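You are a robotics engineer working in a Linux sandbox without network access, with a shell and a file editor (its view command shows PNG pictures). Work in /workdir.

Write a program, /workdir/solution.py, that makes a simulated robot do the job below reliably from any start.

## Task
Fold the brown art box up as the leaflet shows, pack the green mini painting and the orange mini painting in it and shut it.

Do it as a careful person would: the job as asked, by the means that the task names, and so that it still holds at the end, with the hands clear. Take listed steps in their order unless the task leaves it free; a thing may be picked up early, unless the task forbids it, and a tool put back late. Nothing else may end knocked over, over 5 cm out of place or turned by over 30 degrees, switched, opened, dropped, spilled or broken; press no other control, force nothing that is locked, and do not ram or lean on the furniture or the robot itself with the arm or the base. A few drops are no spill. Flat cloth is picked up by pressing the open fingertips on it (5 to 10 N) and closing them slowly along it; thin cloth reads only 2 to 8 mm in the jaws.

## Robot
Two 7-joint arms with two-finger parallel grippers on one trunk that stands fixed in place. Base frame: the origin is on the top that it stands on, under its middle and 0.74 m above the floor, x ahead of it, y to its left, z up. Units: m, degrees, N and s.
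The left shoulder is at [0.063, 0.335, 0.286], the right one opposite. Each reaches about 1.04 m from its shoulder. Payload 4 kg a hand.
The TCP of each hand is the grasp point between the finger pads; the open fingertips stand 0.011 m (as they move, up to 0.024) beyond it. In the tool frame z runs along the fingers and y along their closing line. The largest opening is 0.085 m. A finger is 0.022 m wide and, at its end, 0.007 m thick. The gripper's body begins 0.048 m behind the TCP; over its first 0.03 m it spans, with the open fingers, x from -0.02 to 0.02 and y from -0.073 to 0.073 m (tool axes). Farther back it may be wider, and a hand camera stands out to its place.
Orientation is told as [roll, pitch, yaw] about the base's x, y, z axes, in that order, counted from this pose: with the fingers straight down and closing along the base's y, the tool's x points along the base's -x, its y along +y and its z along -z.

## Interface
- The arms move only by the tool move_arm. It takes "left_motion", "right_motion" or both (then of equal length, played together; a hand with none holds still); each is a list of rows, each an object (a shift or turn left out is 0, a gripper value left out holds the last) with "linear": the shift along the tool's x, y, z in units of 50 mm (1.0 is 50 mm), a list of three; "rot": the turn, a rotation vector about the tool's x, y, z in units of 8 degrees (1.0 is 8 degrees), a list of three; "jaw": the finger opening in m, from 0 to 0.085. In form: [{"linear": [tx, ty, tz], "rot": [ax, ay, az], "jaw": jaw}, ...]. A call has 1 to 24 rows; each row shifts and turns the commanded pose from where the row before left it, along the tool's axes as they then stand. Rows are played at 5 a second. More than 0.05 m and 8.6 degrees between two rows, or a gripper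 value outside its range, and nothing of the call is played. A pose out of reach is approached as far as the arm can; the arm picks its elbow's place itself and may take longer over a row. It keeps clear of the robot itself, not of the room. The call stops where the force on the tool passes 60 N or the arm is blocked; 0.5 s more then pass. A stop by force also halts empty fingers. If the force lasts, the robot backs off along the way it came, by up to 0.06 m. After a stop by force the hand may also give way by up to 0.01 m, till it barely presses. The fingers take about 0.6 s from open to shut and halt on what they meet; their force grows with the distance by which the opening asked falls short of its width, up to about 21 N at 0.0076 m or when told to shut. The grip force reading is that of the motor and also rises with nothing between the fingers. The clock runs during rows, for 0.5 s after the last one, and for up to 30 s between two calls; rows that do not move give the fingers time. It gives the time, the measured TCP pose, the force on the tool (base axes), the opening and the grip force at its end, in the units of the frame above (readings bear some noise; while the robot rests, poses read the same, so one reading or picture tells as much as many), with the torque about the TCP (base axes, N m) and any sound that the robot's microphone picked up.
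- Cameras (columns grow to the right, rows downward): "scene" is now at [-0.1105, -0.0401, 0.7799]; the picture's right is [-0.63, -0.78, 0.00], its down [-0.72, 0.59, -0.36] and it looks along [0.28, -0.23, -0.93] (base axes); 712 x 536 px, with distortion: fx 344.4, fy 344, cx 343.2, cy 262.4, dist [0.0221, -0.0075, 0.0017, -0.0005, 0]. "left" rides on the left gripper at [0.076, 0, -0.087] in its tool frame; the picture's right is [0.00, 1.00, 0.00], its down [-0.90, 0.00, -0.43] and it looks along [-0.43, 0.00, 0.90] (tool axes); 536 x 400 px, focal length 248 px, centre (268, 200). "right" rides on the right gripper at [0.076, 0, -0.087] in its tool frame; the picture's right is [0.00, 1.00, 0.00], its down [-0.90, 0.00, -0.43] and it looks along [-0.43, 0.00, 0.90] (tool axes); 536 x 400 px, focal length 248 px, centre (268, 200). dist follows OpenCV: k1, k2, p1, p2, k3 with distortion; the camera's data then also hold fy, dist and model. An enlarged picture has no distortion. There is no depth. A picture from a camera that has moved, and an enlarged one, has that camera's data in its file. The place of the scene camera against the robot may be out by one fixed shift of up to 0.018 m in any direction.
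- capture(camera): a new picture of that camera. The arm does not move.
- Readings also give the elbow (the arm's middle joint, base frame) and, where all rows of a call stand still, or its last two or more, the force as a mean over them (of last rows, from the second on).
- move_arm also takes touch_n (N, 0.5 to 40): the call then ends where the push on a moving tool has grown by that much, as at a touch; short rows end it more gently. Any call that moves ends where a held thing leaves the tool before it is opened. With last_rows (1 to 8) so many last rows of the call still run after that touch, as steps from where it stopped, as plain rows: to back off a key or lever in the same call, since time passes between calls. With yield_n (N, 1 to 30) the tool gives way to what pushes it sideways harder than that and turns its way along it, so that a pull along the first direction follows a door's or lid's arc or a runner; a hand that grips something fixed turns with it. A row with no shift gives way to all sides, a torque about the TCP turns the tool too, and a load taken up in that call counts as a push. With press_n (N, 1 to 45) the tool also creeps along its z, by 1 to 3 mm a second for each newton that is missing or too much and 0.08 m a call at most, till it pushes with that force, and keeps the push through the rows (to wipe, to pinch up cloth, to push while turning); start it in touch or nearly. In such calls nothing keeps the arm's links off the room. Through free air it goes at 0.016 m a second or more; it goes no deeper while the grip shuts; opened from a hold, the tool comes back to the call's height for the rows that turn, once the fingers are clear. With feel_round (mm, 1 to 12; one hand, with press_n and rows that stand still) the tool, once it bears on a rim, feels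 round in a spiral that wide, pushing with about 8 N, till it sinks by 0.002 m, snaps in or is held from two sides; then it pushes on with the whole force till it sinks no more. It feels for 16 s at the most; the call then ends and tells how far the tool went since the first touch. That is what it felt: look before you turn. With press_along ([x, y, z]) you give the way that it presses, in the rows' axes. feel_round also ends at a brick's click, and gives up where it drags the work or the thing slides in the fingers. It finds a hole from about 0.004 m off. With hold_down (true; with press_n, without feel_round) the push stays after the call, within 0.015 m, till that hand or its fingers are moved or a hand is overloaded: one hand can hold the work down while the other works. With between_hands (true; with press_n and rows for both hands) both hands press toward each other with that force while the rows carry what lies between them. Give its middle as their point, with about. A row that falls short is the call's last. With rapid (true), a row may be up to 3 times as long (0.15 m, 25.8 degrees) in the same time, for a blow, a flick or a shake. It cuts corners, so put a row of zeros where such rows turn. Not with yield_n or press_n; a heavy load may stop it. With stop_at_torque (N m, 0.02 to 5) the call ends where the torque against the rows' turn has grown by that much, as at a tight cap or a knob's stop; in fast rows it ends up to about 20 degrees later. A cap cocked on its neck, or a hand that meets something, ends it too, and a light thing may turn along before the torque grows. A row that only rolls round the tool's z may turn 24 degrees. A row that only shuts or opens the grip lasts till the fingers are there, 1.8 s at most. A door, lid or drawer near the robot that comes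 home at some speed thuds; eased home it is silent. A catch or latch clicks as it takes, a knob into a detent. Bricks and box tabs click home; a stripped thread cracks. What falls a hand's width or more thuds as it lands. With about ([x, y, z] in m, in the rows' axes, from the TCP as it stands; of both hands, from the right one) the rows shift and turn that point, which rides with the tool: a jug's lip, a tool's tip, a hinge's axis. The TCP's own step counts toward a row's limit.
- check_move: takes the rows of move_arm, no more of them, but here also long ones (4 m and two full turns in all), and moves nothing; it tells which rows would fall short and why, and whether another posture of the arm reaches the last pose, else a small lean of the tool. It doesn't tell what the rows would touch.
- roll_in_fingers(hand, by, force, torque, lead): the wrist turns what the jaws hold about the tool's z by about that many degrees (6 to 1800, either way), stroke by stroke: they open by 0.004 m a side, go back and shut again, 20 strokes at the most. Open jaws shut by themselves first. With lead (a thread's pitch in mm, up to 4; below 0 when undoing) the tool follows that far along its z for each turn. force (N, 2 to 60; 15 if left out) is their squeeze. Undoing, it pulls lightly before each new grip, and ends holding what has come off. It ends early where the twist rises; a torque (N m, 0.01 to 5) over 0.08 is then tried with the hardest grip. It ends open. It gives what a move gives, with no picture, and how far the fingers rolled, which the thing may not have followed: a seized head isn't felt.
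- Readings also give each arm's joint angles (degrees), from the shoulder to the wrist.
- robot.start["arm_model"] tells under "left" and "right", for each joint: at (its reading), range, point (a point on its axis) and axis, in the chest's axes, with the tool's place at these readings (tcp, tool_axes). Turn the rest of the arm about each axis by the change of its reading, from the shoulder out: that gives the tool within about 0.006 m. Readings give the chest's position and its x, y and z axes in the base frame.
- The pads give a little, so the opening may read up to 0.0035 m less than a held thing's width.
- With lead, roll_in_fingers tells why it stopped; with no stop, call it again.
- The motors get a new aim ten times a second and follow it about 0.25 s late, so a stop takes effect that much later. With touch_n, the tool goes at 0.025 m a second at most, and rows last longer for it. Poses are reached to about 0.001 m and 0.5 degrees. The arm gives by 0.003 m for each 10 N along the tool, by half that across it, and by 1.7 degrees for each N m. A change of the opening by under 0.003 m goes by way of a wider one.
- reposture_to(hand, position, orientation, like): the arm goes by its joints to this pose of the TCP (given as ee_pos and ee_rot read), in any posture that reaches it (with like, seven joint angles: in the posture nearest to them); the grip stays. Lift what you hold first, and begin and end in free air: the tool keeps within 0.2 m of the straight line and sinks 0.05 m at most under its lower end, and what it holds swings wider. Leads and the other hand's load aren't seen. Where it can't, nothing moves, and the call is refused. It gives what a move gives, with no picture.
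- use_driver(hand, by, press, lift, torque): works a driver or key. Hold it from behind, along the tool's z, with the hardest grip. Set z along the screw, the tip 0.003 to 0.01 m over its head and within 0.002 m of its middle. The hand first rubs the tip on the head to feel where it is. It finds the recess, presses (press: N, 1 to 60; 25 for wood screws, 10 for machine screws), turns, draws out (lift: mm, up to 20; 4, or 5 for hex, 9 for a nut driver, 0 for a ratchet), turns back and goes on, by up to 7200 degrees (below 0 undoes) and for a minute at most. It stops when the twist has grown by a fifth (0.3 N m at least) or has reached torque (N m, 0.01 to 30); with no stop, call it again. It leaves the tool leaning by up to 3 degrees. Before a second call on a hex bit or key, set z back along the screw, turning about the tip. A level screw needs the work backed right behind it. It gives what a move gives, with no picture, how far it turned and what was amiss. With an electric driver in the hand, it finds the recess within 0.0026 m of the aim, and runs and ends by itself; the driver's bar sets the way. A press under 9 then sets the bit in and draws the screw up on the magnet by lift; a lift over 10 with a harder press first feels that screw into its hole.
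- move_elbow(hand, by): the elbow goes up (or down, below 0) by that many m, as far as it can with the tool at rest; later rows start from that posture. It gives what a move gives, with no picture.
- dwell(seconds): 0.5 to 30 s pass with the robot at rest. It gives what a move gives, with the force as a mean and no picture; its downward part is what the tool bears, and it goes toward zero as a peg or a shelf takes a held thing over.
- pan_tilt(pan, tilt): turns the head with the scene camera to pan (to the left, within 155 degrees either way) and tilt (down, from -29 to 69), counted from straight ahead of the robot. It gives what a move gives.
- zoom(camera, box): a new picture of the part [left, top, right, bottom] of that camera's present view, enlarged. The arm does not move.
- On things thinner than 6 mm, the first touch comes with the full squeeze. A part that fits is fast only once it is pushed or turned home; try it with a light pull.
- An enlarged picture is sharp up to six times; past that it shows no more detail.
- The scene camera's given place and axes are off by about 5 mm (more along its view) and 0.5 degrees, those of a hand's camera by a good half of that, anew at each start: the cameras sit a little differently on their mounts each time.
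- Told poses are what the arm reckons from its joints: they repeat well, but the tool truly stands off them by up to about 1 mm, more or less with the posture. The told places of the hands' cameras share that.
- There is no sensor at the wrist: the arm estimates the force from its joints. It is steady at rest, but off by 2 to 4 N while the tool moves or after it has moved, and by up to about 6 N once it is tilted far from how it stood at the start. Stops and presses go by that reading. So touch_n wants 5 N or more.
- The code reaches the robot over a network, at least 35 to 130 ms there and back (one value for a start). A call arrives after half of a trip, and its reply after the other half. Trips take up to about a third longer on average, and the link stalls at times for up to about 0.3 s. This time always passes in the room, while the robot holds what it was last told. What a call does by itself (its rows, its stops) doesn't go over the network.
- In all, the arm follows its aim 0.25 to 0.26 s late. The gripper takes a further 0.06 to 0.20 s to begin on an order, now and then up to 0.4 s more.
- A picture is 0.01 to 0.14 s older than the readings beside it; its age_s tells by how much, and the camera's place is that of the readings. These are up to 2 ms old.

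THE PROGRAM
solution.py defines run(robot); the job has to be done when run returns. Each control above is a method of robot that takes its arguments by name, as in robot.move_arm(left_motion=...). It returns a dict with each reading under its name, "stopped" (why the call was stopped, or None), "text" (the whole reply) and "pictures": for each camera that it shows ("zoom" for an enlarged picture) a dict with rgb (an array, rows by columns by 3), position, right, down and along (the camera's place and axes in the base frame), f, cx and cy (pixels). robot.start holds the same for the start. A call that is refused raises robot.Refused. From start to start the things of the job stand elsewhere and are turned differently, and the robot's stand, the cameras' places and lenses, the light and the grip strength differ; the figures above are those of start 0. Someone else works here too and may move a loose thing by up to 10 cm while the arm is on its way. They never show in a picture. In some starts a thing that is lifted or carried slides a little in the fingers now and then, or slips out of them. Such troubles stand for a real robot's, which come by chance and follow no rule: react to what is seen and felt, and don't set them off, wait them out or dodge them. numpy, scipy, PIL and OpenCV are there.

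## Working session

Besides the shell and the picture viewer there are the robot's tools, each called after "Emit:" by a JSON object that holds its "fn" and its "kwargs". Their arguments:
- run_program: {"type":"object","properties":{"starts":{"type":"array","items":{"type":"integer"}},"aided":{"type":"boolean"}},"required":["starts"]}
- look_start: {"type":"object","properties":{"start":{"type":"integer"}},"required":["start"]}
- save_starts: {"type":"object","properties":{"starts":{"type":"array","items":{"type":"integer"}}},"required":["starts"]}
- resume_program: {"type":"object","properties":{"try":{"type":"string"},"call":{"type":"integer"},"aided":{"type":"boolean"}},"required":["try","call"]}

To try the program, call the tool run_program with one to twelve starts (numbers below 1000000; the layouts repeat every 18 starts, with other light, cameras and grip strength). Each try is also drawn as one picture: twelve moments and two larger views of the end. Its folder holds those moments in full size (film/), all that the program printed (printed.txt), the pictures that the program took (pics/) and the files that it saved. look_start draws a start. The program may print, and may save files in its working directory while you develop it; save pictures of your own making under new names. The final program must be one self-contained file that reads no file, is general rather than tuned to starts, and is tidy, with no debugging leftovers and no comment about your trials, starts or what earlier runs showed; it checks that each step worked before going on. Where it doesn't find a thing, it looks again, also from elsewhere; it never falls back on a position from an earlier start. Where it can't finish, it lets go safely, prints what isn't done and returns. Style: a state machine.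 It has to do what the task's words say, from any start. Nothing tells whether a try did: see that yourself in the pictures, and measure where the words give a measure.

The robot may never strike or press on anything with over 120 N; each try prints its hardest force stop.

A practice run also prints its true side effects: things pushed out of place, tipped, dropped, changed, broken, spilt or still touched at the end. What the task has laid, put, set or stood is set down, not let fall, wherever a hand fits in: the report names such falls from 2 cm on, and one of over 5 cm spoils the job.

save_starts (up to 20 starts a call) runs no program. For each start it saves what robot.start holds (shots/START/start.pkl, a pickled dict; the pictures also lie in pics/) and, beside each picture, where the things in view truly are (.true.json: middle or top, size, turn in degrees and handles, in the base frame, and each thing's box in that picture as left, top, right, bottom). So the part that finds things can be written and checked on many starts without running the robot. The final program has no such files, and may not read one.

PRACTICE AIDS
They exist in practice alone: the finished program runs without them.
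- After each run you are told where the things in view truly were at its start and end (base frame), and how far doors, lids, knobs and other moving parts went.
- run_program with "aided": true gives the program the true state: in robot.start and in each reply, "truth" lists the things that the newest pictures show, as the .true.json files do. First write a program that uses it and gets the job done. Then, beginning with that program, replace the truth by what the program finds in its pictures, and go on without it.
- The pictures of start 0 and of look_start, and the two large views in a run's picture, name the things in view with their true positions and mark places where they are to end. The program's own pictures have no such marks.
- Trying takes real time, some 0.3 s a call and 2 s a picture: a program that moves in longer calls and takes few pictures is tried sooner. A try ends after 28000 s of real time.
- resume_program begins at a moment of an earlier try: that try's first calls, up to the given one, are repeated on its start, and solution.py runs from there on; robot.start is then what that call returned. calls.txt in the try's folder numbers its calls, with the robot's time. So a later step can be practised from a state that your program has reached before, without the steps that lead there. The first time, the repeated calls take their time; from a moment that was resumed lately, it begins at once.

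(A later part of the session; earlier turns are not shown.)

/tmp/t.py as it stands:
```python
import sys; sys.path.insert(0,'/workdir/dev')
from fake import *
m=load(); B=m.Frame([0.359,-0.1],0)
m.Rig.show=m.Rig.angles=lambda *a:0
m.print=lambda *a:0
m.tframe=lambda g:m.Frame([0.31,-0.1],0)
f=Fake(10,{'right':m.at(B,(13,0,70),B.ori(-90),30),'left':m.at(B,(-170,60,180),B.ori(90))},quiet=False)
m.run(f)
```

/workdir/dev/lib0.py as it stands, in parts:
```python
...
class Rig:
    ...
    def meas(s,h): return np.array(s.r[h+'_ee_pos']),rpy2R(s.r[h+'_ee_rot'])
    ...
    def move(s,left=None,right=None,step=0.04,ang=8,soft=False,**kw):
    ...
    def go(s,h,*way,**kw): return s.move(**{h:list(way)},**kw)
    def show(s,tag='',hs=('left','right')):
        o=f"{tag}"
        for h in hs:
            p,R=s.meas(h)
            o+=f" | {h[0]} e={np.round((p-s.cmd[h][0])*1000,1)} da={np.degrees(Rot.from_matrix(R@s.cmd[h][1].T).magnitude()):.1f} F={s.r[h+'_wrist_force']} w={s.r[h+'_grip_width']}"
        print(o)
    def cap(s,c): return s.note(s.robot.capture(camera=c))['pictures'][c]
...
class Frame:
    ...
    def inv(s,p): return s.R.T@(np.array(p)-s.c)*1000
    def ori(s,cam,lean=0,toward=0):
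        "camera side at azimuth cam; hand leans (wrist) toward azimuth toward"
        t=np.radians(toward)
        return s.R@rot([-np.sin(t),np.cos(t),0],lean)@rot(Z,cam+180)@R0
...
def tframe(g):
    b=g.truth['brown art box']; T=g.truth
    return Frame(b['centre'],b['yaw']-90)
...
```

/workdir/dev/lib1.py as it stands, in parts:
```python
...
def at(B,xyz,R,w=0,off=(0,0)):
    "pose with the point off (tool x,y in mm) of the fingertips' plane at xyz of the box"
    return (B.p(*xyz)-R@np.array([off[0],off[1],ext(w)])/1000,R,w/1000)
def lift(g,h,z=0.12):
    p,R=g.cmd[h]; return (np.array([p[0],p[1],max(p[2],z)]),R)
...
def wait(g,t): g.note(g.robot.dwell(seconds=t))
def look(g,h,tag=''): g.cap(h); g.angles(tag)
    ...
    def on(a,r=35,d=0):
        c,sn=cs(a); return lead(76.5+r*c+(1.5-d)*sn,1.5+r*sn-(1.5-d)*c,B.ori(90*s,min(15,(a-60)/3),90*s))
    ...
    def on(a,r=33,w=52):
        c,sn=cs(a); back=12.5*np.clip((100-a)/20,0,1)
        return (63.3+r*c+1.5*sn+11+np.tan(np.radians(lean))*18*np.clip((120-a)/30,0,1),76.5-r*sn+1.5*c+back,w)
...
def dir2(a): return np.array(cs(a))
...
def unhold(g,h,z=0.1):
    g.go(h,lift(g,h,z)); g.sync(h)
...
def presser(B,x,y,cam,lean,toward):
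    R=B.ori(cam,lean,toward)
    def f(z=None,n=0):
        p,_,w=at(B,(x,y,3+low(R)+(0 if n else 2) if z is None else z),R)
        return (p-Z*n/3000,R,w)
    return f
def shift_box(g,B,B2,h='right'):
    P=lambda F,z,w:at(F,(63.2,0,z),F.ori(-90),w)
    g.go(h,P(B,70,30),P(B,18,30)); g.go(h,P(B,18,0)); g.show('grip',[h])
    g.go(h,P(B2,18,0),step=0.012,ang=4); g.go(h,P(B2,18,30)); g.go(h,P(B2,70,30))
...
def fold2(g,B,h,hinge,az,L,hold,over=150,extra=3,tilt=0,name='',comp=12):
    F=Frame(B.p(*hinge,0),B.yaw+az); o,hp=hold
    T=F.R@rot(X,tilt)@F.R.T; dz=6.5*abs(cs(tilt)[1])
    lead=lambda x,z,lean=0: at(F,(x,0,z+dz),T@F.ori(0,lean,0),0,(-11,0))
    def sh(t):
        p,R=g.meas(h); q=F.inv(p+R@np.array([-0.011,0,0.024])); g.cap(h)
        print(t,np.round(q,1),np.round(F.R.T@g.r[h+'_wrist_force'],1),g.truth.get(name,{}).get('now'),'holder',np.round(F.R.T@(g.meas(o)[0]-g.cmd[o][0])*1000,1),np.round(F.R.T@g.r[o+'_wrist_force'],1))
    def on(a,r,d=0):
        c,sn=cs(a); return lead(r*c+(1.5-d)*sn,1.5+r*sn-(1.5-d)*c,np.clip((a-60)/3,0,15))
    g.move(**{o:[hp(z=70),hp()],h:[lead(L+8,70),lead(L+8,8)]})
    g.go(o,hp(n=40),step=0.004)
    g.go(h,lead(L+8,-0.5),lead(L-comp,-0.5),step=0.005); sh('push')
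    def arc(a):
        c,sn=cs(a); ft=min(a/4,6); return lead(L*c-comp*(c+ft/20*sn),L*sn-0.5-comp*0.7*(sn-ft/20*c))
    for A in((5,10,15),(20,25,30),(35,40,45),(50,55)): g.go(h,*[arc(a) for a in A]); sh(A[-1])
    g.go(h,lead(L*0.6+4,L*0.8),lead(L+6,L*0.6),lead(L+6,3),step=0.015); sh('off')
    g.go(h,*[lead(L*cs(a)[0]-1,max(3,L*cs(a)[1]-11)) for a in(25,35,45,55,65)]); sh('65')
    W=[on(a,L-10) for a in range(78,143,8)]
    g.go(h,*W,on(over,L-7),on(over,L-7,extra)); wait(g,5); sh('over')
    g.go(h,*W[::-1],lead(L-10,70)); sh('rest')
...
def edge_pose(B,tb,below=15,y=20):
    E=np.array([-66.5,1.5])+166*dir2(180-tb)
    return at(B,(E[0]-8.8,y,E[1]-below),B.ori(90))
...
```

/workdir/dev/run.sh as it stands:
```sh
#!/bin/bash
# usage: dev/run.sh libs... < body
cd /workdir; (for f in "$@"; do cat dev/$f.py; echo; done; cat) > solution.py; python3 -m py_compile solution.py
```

```bash
cd /workdir; python3 - <<'E'
s=open('dev/lib1.py').read()
s=s.replace("W=[on(a,L-10) for a in range(78,143,8)]","W=[on(a,L-10) for a in range(78,min(143,over),8)]")
s=s.replace("""    def sh(t):
        p,R=g.meas(h); q=F.inv(p+R@np.array([-0.011,0,0.024])); g.cap(h)""","""    def sh(t):
        if t not in('off','rest'): return
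        p,R=g.meas(h); q=F.inv(p+R@np.array([-0.011,0,0.024])); g.cap(h)""")
s+='''
def flap_pose(B,tb,w,out=0,fl=88):
    tilt=max(0,tb+fl-90); E=np.array([-66.5,1.5])+165.5*dir2(180-tb); q=E+(12+out)*dir2(90-tilt)
    return at(B,(q[0],30,q[1]),B.ori(90,tilt,0),w)
def raise_back(g,B):
    hp=presser(B,8,-10,-45,36,-45); fp=lambda tb,w,out=0:flap_pose(B,tb,w,out,max(70,90-tb/2))
    g.move(right=[hp(z=70),hp()],left=[fp(0,70,50),fp(0,70)])
    g.go('right',hp(n=28),step=0.004)
    g.go('left',fp(0,3)[:2]+(0,)); g.show('pinch')
    g.go('left',*[fp(a,3)[:2] for a in list(range(3,25,3))+list(range(28,69,4))]); g.show('68'); wait(g,3); look(g,'left')
    g.go('left',*[fp(a,3)[:2] for a in range(64,35,-4)])
    g.go('left',fp(36,40)); g.go('left',fp(36,40,45)); look(g,'left','free')
    g.go('left',at(B,(-255,20,150),B.ori(90)),at(B,(-255,20,45),B.ori(90)))
    g.go('left',*[edge_pose(B,a,25) for a in range(25,101,5)]); g.show('100'); wait(g,4); look(g,'left')
    g.go('left',edge_pose(B,85,25),edge_pose(B,70,25),edge_pose(B,50,25),edge_pose(B,45,25),edge_pose(B,45,-60)); look(g,'left','rest')
'''
open('dev/lib1.py','w').write(s)
E
dev/run.sh lib0 lib1 <<'E'
def run(robot):
    g=Rig(robot); B=Frame([0.359,-0.100],0)
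    g.go('left',*[at(B,(-230,60,90),B.ori(a)) for a in(0,-90,-175)])
    fold2(g,B,'left',(-232,0),180,36,('right',presser(B,-140,0,0,22,0)),over=105,extra=0,name='lid flap')
    g.go('right',lift(g,'right',0.09),at(B,(-100,-90,90),B.ori(-45,25,-35)))
    g.go('left',*[at(B,(-200,100,90),B.ori(a)) for a in(-90,0,80)])
    fold2(g,B,'left',(-175,72.3),90,34.7,('right',presser(B,-160,-35,-45,25,-35)),over=153,name='right lid wing')
    g.go('right',lift(g,'right',0.09))
    fold2(g,B,'right',(-168,-72.3),-90,34.7,('left',presser(B,-175,36,80,17,80)),tilt=-22,over=155,name='left lid wing',comp=9)
    g.go('left',lift(g,'left',0.09)); look(g,'left')
    raise_back(g,B)
    g.go('left',*[at(B,(-200,150,220),B.ori(a)) for a in(90,0,-90,-178)])
    unhold(g,'right',0.11)
    B=tframe(g); B2=Frame([0.31,-0.10],0); shift_box(g,B,B2); look(g,'right')
E
sed -i "s/f=Fake.*/f=Fake(10,{'right':m.at(B,(63,0,70),B.ori(-90),30),'left':m.at(B,(-125,90,90),B.ori(80))},quiet=True)/" /tmp/t.py; python3 /tmp/t.py
```

```text
 41 t  89 raise_back:274 n9 gap 73 arms 101 z 5 | l e0 j4 114..123 j6 21..32 j7 -165..-140 | r e0 j4 105..132 j6 44..60 j7 -90..-26 <<<<
 42 t  90 raise_back:275 n3 gap 162 arms 229 z -6 | l e0 j4 114..114 j6 28..28 j7 -167..-166 | r e0 j4 106..106 j6 54..55 j7 -25..-24 <<<<
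 43 t  91 raise_back:276 n1 gap 173 arms 231 z -6 | l e0 j4 114..114 j6 29..29 j7 -167..-167 | r e0 j4 106..106 j6 54..54 j7 -24..-24 <<<<
 48 t 103 raise_back:280 n6 gap 174 arms 164 z -6 | l e0 j4 101..112 j6 35..59 j7 -171..-149 | r e0 j4 106..106 j6 54..54 j7 -24..-24 <<<<
 49 t 107 raise_back:281 n16 gap 68 arms 110 z -6 | l e0 j4 92..111 j6 36..57 j7 -167..-147 | r e0 j4 106..106 j6 54..54 j7 -24..-24 <<<<
```

```bash
cd /workdir; ls; ls dev runs | head -100; cat dev/lib0.py; cat dev/run.sh dev/pr.sh
```

```text
__pycache__
dev
pics
runs
shots
solution.py
start0
dev:
chk.py
fake.py
kin.py
lib0.py
lib1.py
mont.py
pic.py
pr.sh
run.sh

runs:
002_start15
003_start0
004_start10
005_start10
006_start10
007_start10
008_start10
009_start10
010_start10
011_start10
012_start10
013_start10
014_start10
015_start10
016_start10
017_start10
018_start10
019_start10
020_start10
021_start10
022_start10
023_start10
024_start10
025_start10
026_start10
027_start10
028_start10
029_start10
030_start10
031_start10
032_start10
033_start10
034_start10
035_start10
036_start10
import numpy as np, cv2, json, pickle
from scipy.spatial.transform import Rotation as Rot, Slerp
R0=np.diag([-1.,1.,-1.])
def rpy2R(r): return Rot.from_euler('xyz',r,degrees=True).as_matrix()@R0
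def R2rpy(R): return Rot.from_matrix(R@R0).as_euler('xyz',degrees=True)
def rot(axis,deg):
    a=np.array(axis,float); return Rot.from_rotvec(a/np.linalg.norm(a)*np.radians(deg)).as_matrix()
X,Y,Z=np.eye(3)
np.set_printoptions(precision=4,suppress=True,linewidth=200)
KNOWN={'taken','stopped','text','time_s','pictures','truth','chest position','chest axes','head pan, tilt','arm_model'}
class Rig:
    def __init__(s,robot):
        s.robot=robot; s.r=robot.start; s.truth={}; s.cmd={}; s.jaw={}
        for h in('left','right'): s.sync(h); s.jaw[h]=None
        s.note(s.r)
    def note(s,r):
        if 'left_ee_pos' in r: s.r=r
        for t in r.get('truth',[]) or []: s.truth[t['name'].replace('brown art box ','')]=t
        s.last=r
        for l in r['text'].split('\n'):
            if l and l.split(':')[0] not in r and l!='taken' and 'cx and cy' not in l: print('  >>',l)
        for k in r:
            if k not in KNOWN and "cx and cy" not in k and not k.startswith(('left_','right_','left joints','right joints')): print('  >>>',k,r[k])
        return r
    def meas(s,h): return np.array(s.r[h+'_ee_pos']),rpy2R(s.r[h+'_ee_rot'])
    def sync(s,h): s.cmd[h]=s.meas(h)
    def rows(s,h,poses):
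        p,R=s.cmd[h]; out=[]
        for q,Q,j in poses:
            row={'linear':list(map(float,R.T@(q-p)/0.05)),'rot':list(map(float,np.degrees(Rot.from_matrix(R.T@Q).as_rotvec())/8))}
            if j is not None: row['jaw']=float(j); s.jaw[h]=j
            out.append(row); p,R=q,Q
        s.cmd[h]=(p,R); return out
    def dense(s,h,way,step=0.04,ang=8):
        p,R=s.cmd[h]; out=[]
        for w in way:
            q,Q,j=(list(w)+[None,None])[:3]
            q=p if q is None else np.array(q,float); Q=R if Q is None else Q
            rv=Rot.from_matrix(R.T@Q).as_rotvec()
            n=max(1,int(np.ceil(max(np.linalg.norm(q-p)/step,np.degrees(np.linalg.norm(rv))/ang)-1e-6)))
            for i in range(1,n+1): out.append((p+(q-p)*i/n,R@Rot.from_rotvec(rv*i/n).as_matrix(),j))
            p,R=q,Q
        return out
    def move(s,left=None,right=None,step=0.04,ang=8,soft=False,**kw):
        P={h:s.dense(h,w,step,ang) for h,w in(('left',left),('right',right)) if w}
        n=max(map(len,P.values()))
        for h in P: P[h]+= [P[h][-1]]*(n-len(P[h]))
        i=0
        while i<n:
            r=s.note(s.robot.move_arm(**{h+'_motion':s.rows(h,P[h][i:i+24]) for h in P},**kw))
            if r['stopped'] or 'out of reach' in r['text']:
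                print('STOPPED',r['stopped'])
                was=dict(s.cmd)
                for h in was: s.sync(h)
                if r['stopped'] and 'left the tool' in r['stopped']:
                    i+=int(r['stopped'].split('row ')[1].split()[0])-1
                    rest={h:P[h][i:] if h in P else [was[h]] for h in was}
                    return s.move(**rest,soft=soft,**kw)
                if 'touch_n' not in kw and not soft: raise RuntimeError('stopped')
                break
            i+=24
        return r
    def go(s,h,*way,**kw): return s.move(**{h:list(way)},**kw)
    def show(s,tag='',hs=('left','right')):
        o=f"{tag}"
        for h in hs:
            p,R=s.meas(h)
            o+=f" | {h[0]} e={np.round((p-s.cmd[h][0])*1000,1)} da={np.degrees(Rot.from_matrix(R@s.cmd[h][1].T).magnitude()):.1f} F={s.r[h+'_wrist_force']} w={s.r[h+'_grip_width']}"
        print(o)
    def cap(s,c): return s.note(s.robot.capture(camera=c))['pictures'][c]
    def angles(s,tag=''):
        T={t['name'].replace('brown art box ',''):t for t in s.last.get('truth',[])}
        b=T.get('brown art box')
        print(tag,'ANG',' '.join(f"{''.join(w[0] for w in k.split())}={v['now']}" for k,v in sorted(T.items()) if 'now' in v and abs(v['now'])>0.5), b and (b['centre'],b['yaw'],b['tilt']))
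class Frame:
    def __init__(s,c,yaw): s.c=np.array([c[0],c[1],0.]); s.yaw=yaw; s.R=rot(Z,yaw)
    def p(s,x,y,z): return s.c+s.R@np.array([x,y,z])/1000
    def inv(s,p): return s.R.T@(np.array(p)-s.c)*1000
    def ori(s,cam,lean=0,toward=0):
        "camera side at azimuth cam; hand leans (wrist) toward azimuth toward"
        t=np.radians(toward)
        return s.R@rot([-np.sin(t),np.cos(t),0],lean)@rot(Z,cam+180)@R0
def tip(p,R,j=None,off=(0,0,24)):
    return (np.array(p)-R@np.array(off)/1000,R,j)
def tframe(g):
    b=g.truth['brown art box']; T=g.truth
    return Frame(b['centre'],b['yaw']-90)
def repo(g,h,pose,like=None):
    kw={} if like is None else {'like':[float(x) for x in like]}
    r=g.note(g.robot.reposture_to(hand=h,position=[float(x) for x in pose[0]],orientation=[float(x) for x in R2rpy(pose[1])],**kw))
    g.cmd[h]=(np.array(pose[0]),pose[1]); return r

def chk(g,**way):
    sv=dict(g.cmd),dict(g.jaw)
    P={h:[(np.array(w[0]),w[1],None) for w in way[h]] for h in way}
    r=g.robot.check_move(**{h+'_motion':g.rows(h,P[h]) for h in P})
    g.cmd,g.jaw=sv
    return r['text']

def low(R,hx=11,hy=7.3):
    "how far the lowest corner of the shut fingertip lies under the tip's middle (mm)"
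    return abs(R[2,0])*hx+abs(R[2,1])*hy
def hold(g,h,n=20):
    R=g.cmd[h][1]
    r=g.note(g.robot.move_arm(**{h+'_motion':[{'linear':[0,0,0]}]*3},press_n=n,press_along=list(map(float,R.T@-Z)),hold_down=True))
    g.sync(h); return r
#!/bin/bash
# usage: dev/run.sh libs... < body
cd /workdir; (for f in "$@"; do cat dev/$f.py; echo; done; cat) > solution.py; python3 -m py_compile solution.py
#!/bin/bash
d=$(ls -d /workdir/runs/* | tail -1); echo $d; cat $d/printed.txt | cut -c1-${1:-330}
```

```bash
cd /workdir; cat dev/lib1.py; echo ------; sed -n '/^def run/,$p' solution.py
```

```text
HAND={1:'left',-1:'right'}
def cs(a): return np.cos(np.radians(a)),np.sin(np.radians(a))
def ext(w): return np.interp(w,[0,20,40,60,85],[24,23.3,21.3,17.8,11])
def at(B,xyz,R,w=0,off=(0,0)):
    "pose with the point off (tool x,y in mm) of the fingertips' plane at xyz of the box"
    return (B.p(*xyz)-R@np.array([off[0],off[1],ext(w)])/1000,R,w/1000)
def lift(g,h,z=0.12):
    p,R=g.cmd[h]; return (np.array([p[0],p[1],max(p[2],z)]),R)
def holder(B,s,x=10,y=44,z=None,cam=80,lean=17,toward=80,n=0):
    R=B.ori(cam*s,lean,toward*s)
    p,R,w=at(B,(x,y*s,3+low(R)+(2 if not n else 0) if z is None else z),R)
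    return (p-Z*n/3000,R,w)
def wait(g,t): g.note(g.robot.dwell(seconds=t))
def look(g,h,tag=''): g.cap(h); g.angles(tag)
def raise_side(g,B,s,over=5):
    h,o=HAND[s],HAND[-s]; V=B.ori(90*s); L=B.ori(90*s,15,90*s)
    lead=lambda y,z,R: at(B,(0,y*s,z),R,0,(-11,0))
    arc=lambda a,r,R,dz=0: lead(76.5+r*cs(a)[0],dz+r*cs(a)[1],R)
    g.move(**{o:[holder(B,-s,z=70),holder(B,-s)],h:[lead(127,70,V),lead(127,8,V)]})
    g.go(o,holder(B,-s,n=28),step=0.004)
    g.go(h,lead(127,-0.5,V),lead(113.5,-0.5,V),step=0.005); g.show('push')
    g.go(h,*[arc(a,37,V,-0.5) for a in range(5,61,5)]); g.show('60')
    def on(a,r=35,d=0):
        c,sn=cs(a); return lead(76.5+r*c+(1.5-d)*sn,1.5+r*sn-(1.5-d)*c,B.ori(90*s,min(15,(a-60)/3),90*s))
    W=[on(a) for a in range(70,143,8)]
    g.go(h,*W,on(150,36),on(150,37,2.5),on(150,37,over)); wait(g,5); g.show('over'); look(g,h)
    g.go(h,*W[::-1],lead(110,70,V)); look(g,h,'rest')
def fold_ear(g,B,s,e,over=152):
    h=HAND[s]; lean=18 if (s,e)==(-1,-1) else 0; R=B.ori(0,lean,0); z=24
    def pose(x,y,w,z=z):
        "working finger's pad face at y, its middle at x"
        return at(B,(x*e,(y+w/2)*s,z),R,w)
    def on(a,r=33,w=52):
        c,sn=cs(a); back=12.5*np.clip((100-a)/20,0,1)
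        return (63.3+r*c+1.5*sn+11+np.tan(np.radians(lean))*18*np.clip((120-a)/30,0,1),76.5-r*sn+1.5*c+back,w)
    x0=on(-52)
    g.go(h,pose(*x0,z=70),pose(*x0))
    W=[pose(*on(a)) for a in range(-40,81,15)]+[pose(*on(a,r,w)) for a,r,w in((92,33,48),(104,34,44),(115,36,44))]
    reach=24; c,sn=cs(180-over); yi=78-reach*sn/c-1.5/c; mid=(79.5+yi)/2; x=63.3-reach+11
    W+=[pose(x,45,41)]+[pose(x,79.5-w,w) for w in(35,30,25,21,79.5-yi,79.5-yi)]
    g.go(h,*W); g.show('ear',[h]); look(g,h)
    wait(g,4)
    g.go(h,pose(x,yi,79.5-yi,z=50),pose(x,yi,79.5-yi,z=70),step=0.012); look(g,h,'rest')
def drag(g,B,h,d,x=20):
    R=B.ori(-90)
    g.go(h,(B.p(x,0,50),R,0.085),(B.p(x,0,9.7),R))
    g.go(h,(B.p(x+d[0],d[1],9.7),R),step=0.01); g.go(h,(B.p(x+d[0],d[1],70),R))
def dir2(a): return np.array(cs(a))
def chain(t1,beta):
    H2=np.array([66.5,1.5])+43.2*dir2(t1)
    return H2,H2+6.7*dir2(t1+min(90,0.8*beta))
def curl_pose(B,t1,beta,lean,r=32):
    H3=chain(t1,beta)[1]; n=dir2(t1+beta-90)
    q=H3+r*dir2(t1+beta)+n*(1.5+11*abs(n@dir2(-lean)))
    return at(B,(q[0],-15,q[1]),B.ori(0,lean,0))
def unhold(g,h,z=0.1):
    g.go(h,lift(g,h,z)); g.sync(h)
def resume_held(g,h,d):
    p,R=g.meas(h); g.cmd[h]=(p-np.array([0,0,d]),R)
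def back_holder(B,n=0,z=None): return holder(B,1,x=-40,y=0,z=z,cam=180,lean=26,toward=180,n=n)

CURL=[(0,0,35,26),(15,5,35,26),(30,10,35,26),(45,12,35,26),(60,12,33,26),(75,12,30,26),(88,15,25,26),(89,35,22,26),(89,55,20,27),(89,75,18,29),(89,95,18,32),(89,110,18,35),(89,125,18,37),(89,135,18,38)]

def straddle(B,ox,oz,lean,w):
    "the outer finger's tip edge at ox, oz"
    R=B.ori(-90,lean,0)
    return at(B,(ox-w/2*cs(lean)[0],0,oz+w/2*cs(lean)[1]),R,w)
def rock(B,lean,w,jaw=None,depth=26,dz=0):
    "the outer pad on the front wall's top corner"
    p,R,_=straddle(B,68-depth*cs(lean)[1],45+dz-depth*cs(lean)[0],lean,w)
    return (p,R,(w if jaw is None else jaw)/1000)
def fold_flat(g,B,h,hinge,az,L,hold,over=150,extra=3,tilt=0):
    "hinge: x,y; az: the flap's outward direction; hold: (hand, f(n,z))"
    F=Frame(B.p(*hinge,0),B.yaw+az); o,hp=hold
    T=F.R@rot(X,tilt)@F.R.T; dz=6.5*abs(cs(tilt)[1])
    lead=lambda x,z,lean=0: at(F,(x,0,z+dz),T@F.ori(0,lean,0),0,(-11,0))
    def on(a,r,d=0):
        c,sn=cs(a); return lead(r*c+(1.5-d)*sn,1.5+r*sn-(1.5-d)*c,min(15,(a-60)/3))
    g.move(**{o:[hp(z=70),hp()],h:[lead(L+8,70),lead(L+8,8)]})
    g.go(o,hp(n=30),step=0.004)
    g.go(h,lead(L+8,-0.5),lead(L-6,-0.5),step=0.005); g.show('push')
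    g.go(h,*[lead((L-6)*cs(a)[0],(L-6)*cs(a)[1]-0.5) for a in range(5,61,5)]); g.show('60'); look(g,h)
    W=[on(a,L-8) for a in range(70,143,8)]
    g.go(h,*W,on(over,L-7),on(over,L-7,extra)); wait(g,5); g.show('over'); look(g,h)
    g.go(h,*W[::-1],lead(L-10,70)); look(g,h,'rest')
def presser(B,x,y,cam,lean,toward):
    R=B.ori(cam,lean,toward)
    def f(z=None,n=0):
        p,_,w=at(B,(x,y,3+low(R)+(0 if n else 2) if z is None else z),R)
        return (p-Z*n/3000,R,w)
    return f
def shift_box(g,B,B2,h='right'):
    P=lambda F,z,w:at(F,(63.2,0,z),F.ori(-90),w)
    g.go(h,P(B,70,30),P(B,18,30)); g.go(h,P(B,18,0)); g.show('grip',[h])
    g.go(h,P(B2,18,0),step=0.012,ang=4); g.go(h,P(B2,18,30)); g.go(h,P(B2,70,30))
def lid_pose(B,tb,be,r,lean,press=0,y=0):
    C=np.array([-66.5,1.5])+43*dir2(180-tb); u=dir2(180-tb-be); n=dir2(270-tb-be)
    q=C+r*u+n*(1.5+11*abs(n@dir2(lean))-press)
    return at(B,(q[0],y,q[1]),B.ori(180,lean,180))
def raise_lid(g,B):
    hp=presser(B,3,0,0,33,0)
    lead=lambda x,z,lean=0: at(B,(x,0,z),B.ori(180,lean,180),0,(-11,0))
    g.move(right=[hp(z=70),hp()],left=[lead(-243,70),lead(-243,8)])
    g.go('right',hp(n=30),step=0.004)
    g.go('left',lead(-243,-0.5),lead(-228.5,-0.5),step=0.005); g.show('push')
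    g.go('left',*[lead(-109.5-119*cs(a)[0],119*cs(a)[1]-0.5) for a in range(5,61,5)]); g.show('60'); look(g,'left')
    g.go('left',lid_pose(B,30,45,95,10),lid_pose(B,50,35,60,25),step=0.015); g.show('mid'); look(g,'left')
    g.go('left',lid_pose(B,65,30,10,30),lid_pose(B,80,30,-5,30),lid_pose(B,90,0,-10,30,2),step=0.015); g.show('up'); look(g,'left')
    wait(g,5)
    g.go('left',lid_pose(B,50,30,0,30,-10),lid_pose(B,50,30,60,25,-20),step=0.02); look(g,'left','rest')
def fold2(g,B,h,hinge,az,L,hold,over=150,extra=3,tilt=0,name='',comp=12):
    F=Frame(B.p(*hinge,0),B.yaw+az); o,hp=hold
    T=F.R@rot(X,tilt)@F.R.T; dz=6.5*abs(cs(tilt)[1])
    lead=lambda x,z,lean=0: at(F,(x,0,z+dz),T@F.ori(0,lean,0),0,(-11,0))
    def sh(t):
        if t not in('off','rest'): return
        p,R=g.meas(h); q=F.inv(p+R@np.array([-0.011,0,0.024])); g.cap(h)
        print(t,np.round(q,1),np.round(F.R.T@g.r[h+'_wrist_force'],1),g.truth.get(name,{}).get('now'),'holder',np.round(F.R.T@(g.meas(o)[0]-g.cmd[o][0])*1000,1),np.round(F.R.T@g.r[o+'_wrist_force'],1))
    def on(a,r,d=0):
        c,sn=cs(a); return lead(r*c+(1.5-d)*sn,1.5+r*sn-(1.5-d)*c,np.clip((a-60)/3,0,15))
    g.move(**{o:[hp(z=70),hp()],h:[lead(L+8,70),lead(L+8,8)]})
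    g.go(o,hp(n=40),step=0.004)
    g.go(h,lead(L+8,-0.5),lead(L-comp,-0.5),step=0.005); sh('push')
    def arc(a):
        c,sn=cs(a); ft=min(a/4,6); return lead(L*c-comp*(c+ft/20*sn),L*sn-0.5-comp*0.7*(sn-ft/20*c))
    for A in((5,10,15),(20,25,30),(35,40,45),(50,55)): g.go(h,*[arc(a) for a in A]); sh(A[-1])
    g.go(h,lead(L*0.6+4,L*0.8),lead(L+6,L*0.6),lead(L+6,3),step=0.015); sh('off')
    g.go(h,*[lead(L*cs(a)[0]-1,max(3,L*cs(a)[1]-11)) for a in(25,35,45,55,65)]); sh('65')
    W=[on(a,L-10) for a in range(78,min(143,over),8)]
    g.go(h,*W,on(over,L-7),on(over,L-7,extra)); wait(g,5); sh('over')
    g.go(h,*W[::-1],lead(L-10,70)); sh('rest')
def flap_pose(B,tb,w,out=0,bias=5):
    tilt=tb+7+min(bias,tb); E=np.array([-66.5,1.5])+165.5*dir2(180-tb); q=E+(12+out)*dir2(83-tb)
    return at(B,(q[0],30,q[1]),B.ori(90,tilt,0),w)
def push_pose(B,tb,be,r,press=0,y=20):
    C=np.array([-66.5,1.5])+43*dir2(180-tb); u=dir2(180-tb-be); n=dir2(270-tb-be)
    q=C+r*u+n*(1.5+7.3*abs(n[0])-press)
    return at(B,(q[0],y,q[1]),B.ori(90))
def edge_pose(B,tb,below=15,y=20):
    E=np.array([-66.5,1.5])+166*dir2(180-tb)
    return at(B,(E[0]-8.8,y,E[1]-below),B.ori(90))
def raise_back(g,B):
    g.move(right=[holder(B,-1,z=70),holder(B,-1)],left=[flap_pose(B,0,30,50),flap_pose(B,0,30)])
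    g.go('right',holder(B,-1,n=25),step=0.004)
    g.go('left',flap_pose(B,0,3)[:2]+(0,)); g.show('pinch'); look(g,'left')
    g.go('left',*[flap_pose(B,a,3)[:2] for a in range(3,25,3)]); g.show('24'); look(g,'left')
    g.go('left',*[flap_pose(B,a,3)[:2] for a in range(28,53,4)]); g.show('52'); wait(g,3); look(g,'left')
    g.go('left',*[flap_pose(B,a,3)[:2] for a in range(48,27,-4)]); 
    g.go('left',flap_pose(B,28,30)); g.go('left',flap_pose(B,28,30,45)); look(g,'left','free')
    g.go('left',edge_pose(B,22,-60),edge_pose(B,22,5))
    g.go('left',*[edge_pose(B,a) for a in range(25,61,5)]); g.show('60'); look(g,'left')
    g.go('left',*[edge_pose(B,a) for a in range(65,96,5)]); g.show('95'); look(g,'left')
    g.go('left',*[push_pose(B,90,a,108) for a in range(10,41,5)]); g.show('b40'); wait(g,4); look(g,'left')
    g.go('left',push_pose(B,90,20,108),push_pose(B,90,0,108),edge_pose(B,75),edge_pose(B,65),edge_pose(B,65,-40)); look(g,'left','rest')
def pack(g,B,h,c,yaw,y,lean=0):
    P=Frame(c,yaw); G=lambda F,x,y,z,j:at(F,(x,y,z+8*cs(lean)[1]*0),F.ori(0,lean,0),51)[:2]+(j/1000,)
    g.go(h,G(P,0,0,120,80)); g.go(h,G(P,0,0,7,80)); g.go(h,G(P,0,0,7,0)); g.show('grip',[h])
    g.go(h,G(P,0,0,100,0)); g.go(h,G(B,3,y,100,0),step=0.03); g.show('over',[h]); g.cap(h)
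    g.go(h,G(B,3,y,30,0),step=0.02); g.go(h,G(B,3,y,10,0),step=0.005); g.show('down',[h])
    g.go(h,G(B,3,y,10,56)); g.show('open',[h]); g.go(h,G(B,3,y,100,56)); look(g,h)

def flap_pose(B,tb,w,out=0,fl=88):
    tilt=max(0,tb+fl-90); E=np.array([-66.5,1.5])+165.5*dir2(180-tb); q=E+(12+out)*dir2(90-tilt)
    return at(B,(q[0],30,q[1]),B.ori(90,tilt,0),w)
def raise_back(g,B):
    hp=presser(B,8,-10,-45,36,-45); fp=lambda tb,w,out=0:flap_pose(B,tb,w,out,max(70,90-tb/2))
    g.move(right=[hp(z=70),hp()],left=[fp(0,70,50),fp(0,70)])
    g.go('right',hp(n=28),step=0.004)
    g.go('left',fp(0,3)[:2]+(0,)); g.show('pinch')
    g.go('left',*[fp(a,3)[:2] for a in list(range(3,25,3))+list(range(28,69,4))]); g.show('68'); wait(g,3); look(g,'left')
    g.go('left',*[fp(a,3)[:2] for a in range(64,35,-4)])
    g.go('left',fp(36,40)); g.go('left',fp(36,40,45)); look(g,'left','free')
    g.go('left',at(B,(-255,20,150),B.ori(90)),at(B,(-255,20,45),B.ori(90)))
    g.go('left',*[edge_pose(B,a,25) for a in range(25,101,5)]); g.show('100'); wait(g,4); look(g,'left')
    g.go('left',edge_pose(B,85,25),edge_pose(B,70,25),edge_pose(B,50,25),edge_pose(B,45,25),edge_pose(B,45,-60)); look(g,'left','rest')
------
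def run(robot):
    g=Rig(robot); B=Frame([0.359,-0.100],0)
    g.go('left',*[at(B,(-230,60,90),B.ori(a)) for a in(0,-90,-175)])
    fold2(g,B,'left',(-232,0),180,36,('right',presser(B,-140,0,0,22,0)),over=105,extra=0,name='lid flap')
    g.go('right',lift(g,'right',0.09),at(B,(-100,-90,90),B.ori(-45,25,-35)))
    g.go('left',*[at(B,(-200,100,90),B.ori(a)) for a in(-90,0,80)])
    fold2(g,B,'left',(-175,72.3),90,34.7,('right',presser(B,-160,-35,-45,25,-35)),over=153,name='right lid wing')
    g.go('right',lift(g,'right',0.09))
    fold2(g,B,'right',(-168,-72.3),-90,34.7,('left',presser(B,-175,36,80,17,80)),tilt=-22,over=155,name='left lid wing',comp=9)
    g.go('left',lift(g,'left',0.09)); look(g,'left')
    raise_back(g,B)
    g.go('left',*[at(B,(-200,150,220),B.ori(a)) for a in(90,0,-90,-178)])
    unhold(g,'right',0.11)
    B=tframe(g); B2=Frame([0.31,-0.10],0); shift_box(g,B,B2); look(g,'right')
```

Emit:
{"fn": "resume_program", "kwargs": {"try": "031_start10", "call": 143, "aided": true}}

```text
start 10: the program ran to its end; ended at 365 s after 75 calls; force stops 0; side effects: none; picture: runs/037_start10/film.png
truly, at the start (base frame, m): brown art box middle [0.206, -0.118, 0.002], turned 89.0 degrees; green mini painting middle [0.229, -0.307, 0.008], turned 177.0 degrees; brown art box inside top [0.204, -0.118, 0.003], turned 89.0 degrees; orange mini painting middle [0.141, 0.145, 0.008], turned 171.0 degrees; brown art box right front ear middle [0.298, -0.022, 0.002], turned to -0.0 degrees (shut 90.0, open 0.0); brown art box inner wall middle [0.344, -0.121, 0.002], turned to 0.0 degrees (shut 90.0, open 0.0); brown art box wall top middle [0.319, -0.12, 0.002], turned to -0.0 degrees (shut 90.0, open 0.0); brown art box front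 wall middle [0.294, -0.12, 0.002], turned to -0.0 degrees (shut 90.0, open 0.0); brown art box right side middle [0.208, -0.02, 0.002], turned to 0.0 degrees (shut 90.0, open 0.0); brown art box left front ear middle [0.295, -0.218, 0.002], turned to -0.0 degrees (shut 90.0, open 0.0); brown art box left side middle [0.204, -0.216, 0.002], turned to 0.0 degrees (shut 90.0, open 0.0); brown art box right back ear middle [0.12, -0.019, 0.002], turned to 0.0 degrees (shut 90.0, open 0.0); brown art box back wall middle [0.118, -0.116, 0.002], turned to -0.0 degrees (shut 90.0, open 0.0); brown art box left back ear middle [0.117, -0.214, 0.002], turned to 0.0 degrees (shut 90.0, open 0.0); brown art box right lid wing middle [0.034, -0.027, 0.002], turned to 0.0 degrees (shut 90.0, open 0.0); brown art box lid middle [0.035, -0.115, 0.002], turned to -0.0 degrees (shut 90.0, open 0.0)
truly, at the end (base frame, m): brown art box middle [0.31, -0.101, 0.002], turned 90.0 degrees; green mini painting middle [0.229, -0.307, 0.008], turned 177.0 degrees; brown art box inside top [0.308, -0.101, 0.003], turned 90.0 degrees; orange mini painting middle [0.141, 0.145, 0.008], turned 171.0 degrees; brown art box wall top middle [0.373, -0.101, 0.045], turned to 83.1 degrees (shut 90.0, open 0.0); brown art box inner wall middle [0.37, -0.101, 0.024], turned to 95.8 degrees (shut 90.0, open 0.0); brown art box front wall middle [0.377, -0.101, 0.023], turned to 89.4 degrees (shut 90.0, open 0.0); brown art box right front ear middle [0.373, -0.051, 0.024], turned to 89.5 degrees (shut 90.0, open 0.0); brown art box left front ear middle [0.373, -0.151, 0.024], turned to 89.5 degrees (shut 90.0, open 0.0); brown art box right side middle [0.31, -0.024, 0.023], turned to 88.7 degrees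 (shut 90.0, open 0.0); brown art box left side middle [0.31, -0.178, 0.023], turned to 88.7 degrees (shut 90.0, open 0.0); brown art box right back ear middle [0.247, -0.049, 0.023], turned to 90.8 degrees (shut 90.0, open 0.0); brown art box left back ear middle [0.246, -0.154, 0.023], turned to 88.8 degrees (shut 90.0, open 0.0); brown art box back wall middle [0.228, -0.101, 0.016], turned to 43.6 degrees (shut 90.0, open 0.0); brown art box right lid wing middle [0.18, -0.029, 0.089], turned to 90.0 degrees (shut 90.0, open 0.0); brown art box lid flap middle [0.133, -0.101, 0.138], turned to 58.2 degrees (shut 90.0, open 0.0)
truly, parts that move: brown art box right front ear turns from 90 (shut) to 0 (open) degrees: -0 at the start, -0 to 89.5 on the way, 89.5 at the end; brown art box inner wall turns from 90 (shut) to 0 (open) degrees: 0 at the start, 0 to 96.9 on the way, 95.8 at the end; brown art box wall top turns from 90 (shut) to 0 (open) degrees: -0 at the start, -0 to 83.7 on the way, 83.1 at the end; brown art box front wall turns from 90 (shut) to 0 (open) degrees: -0 at the start, -0 to 89.4 on the way, 89.4 at the end; brown art box right side turns from 90 (shut) to 0 (open) degrees: 0 at the start, 0 to 88.7 on the way, 88.7 at the end; brown art box left front ear turns from 90 (shut) to 0 (open) degrees: -0 at the start, -0 to 89.5 on the way, 89.5 at the end; brown art box left side turns from 90 (shut) to 0 (open) degrees: 0 at the start, 0 to 88.7 on the way, 88.7 at the end; brown art box right back ear turns from 90 (shut) to 0 (open) degrees: 0 at the start, 0 to 90.9 on the way, 90.8 at the end
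off [41.7 -1.1  1.5] [ 1.1 -1.4  0.9] 21.4 holder [-2.6 -1.  12.3] [ 0.5  2.7 35.8]
rest [25.3 -0.3 69.4] [ 1.2 -0.2  0.7] 57.6 holder [-2.6 -1.  12.3] [ 0.6  2.4 35.9]
off [40.8 -0.6  3. ] [-0.1  1.4  1.3] 17.0 holder [-1.   1.4 11.8] [-2.9 -1.3 35.7]
rest [24.6 -0.3 70.8] [1.9 1.3 2.2] 90.0 holder [-1.   1.5 11.8] [-2.9 -1.2 36.3]
off [40.  -1.2  6.2] [-0.1 -1.2  3.1] 24.8 holder [-3.2  0.5 12.5] [-11.2  -2.1  34. ]
rest [24.5 -0.8 73.4] [-0.6 -1.3 -0.1] 90.4 holder [-2.7  0.6 12.5] [-9.5 -1.4 33.3]
 ANG iw=95.7 lbe=88.7 llw=90.4 ls=88.7 lf=57.5 rbe=90.8 rlw=90.0 rs=88.7 wt=83.2 ([0.36, -0.099, 0.002], 90.0, 0)
pinch | l e=[ 0.5  0.5 -0.2] da=0.2 F=[-0.5, 0.3, 1.0] w=0.0029 | r e=[-0.9  0.6  8.5] da=0.4 F=[-0.5, -1.1, 22.8] w=0.0
68 | l e=[-0.6  0.3 -0.8] da=0.6 F=[-1.4, 3.1, 1.3] w=0.0032 | r e=[-0.6  0.7  8.4] da=0.3 F=[-0.6, -0.8, 22.2] w=0.0
 ANG bw=59.2 iw=95.7 lbe=88.6 llw=90.4 ls=88.7 l=11.0 lf=67.8 rbe=90.8 rlw=90.0 rs=88.7 wt=83.3 ([0.361, -0.099, 0.001], 91.0, 0)
free ANG bw=26.2 iw=95.7 lbe=88.6 llw=90.4 ls=88.7 lf=57.7 rbe=90.8 rlw=90.0 rs=88.7 wt=83.3 ([0.361, -0.098, 0.001], 91.0, 0)
100 | l e=[-1.  -0.3 -1. ] da=0.3 F=[-3.1, 0.4, 0.4] w=0.0 | r e=[0.3 1.3 8.4] da=0.5 F=[1.7, -0.2, 21.7] w=0.0
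 ANG bw=90.6 fw=89.3 iw=95.7 lbe=90.1 llw=90.4 ls=88.7 l=15.5 lf=58.1 rfe=89.5 rlw=90.0 rs=88.7 wt=83.3 ([0.362, -0.098, 0.001], 91.0, 0)
rest ANG bw=44.8 iw=95.7 lbe=88.9 llw=90.4 ls=88.7 l=3.6 lf=58.2 rbe=90.8 rfe=89.5 rlw=90.0 rs=88.7 wt=83.3 ([0.362, -0.098, 0.001], 91.0, 0)
grip | r e=[-0.1 -0.  -0.2] da=0.1 F=[-0.3, 0.7, -0.5] w=0.0096
 ANG bw=43.6 fw=89.4 iw=95.8 lbe=88.8 lfe=89.5 ls=88.7 lf=58.2 rbe=90.8 rfe=89.5 rlw=90.0 rs=88.7 wt=83.1 ([0.31, -0.101, 0.002], 90.0, 0)
```

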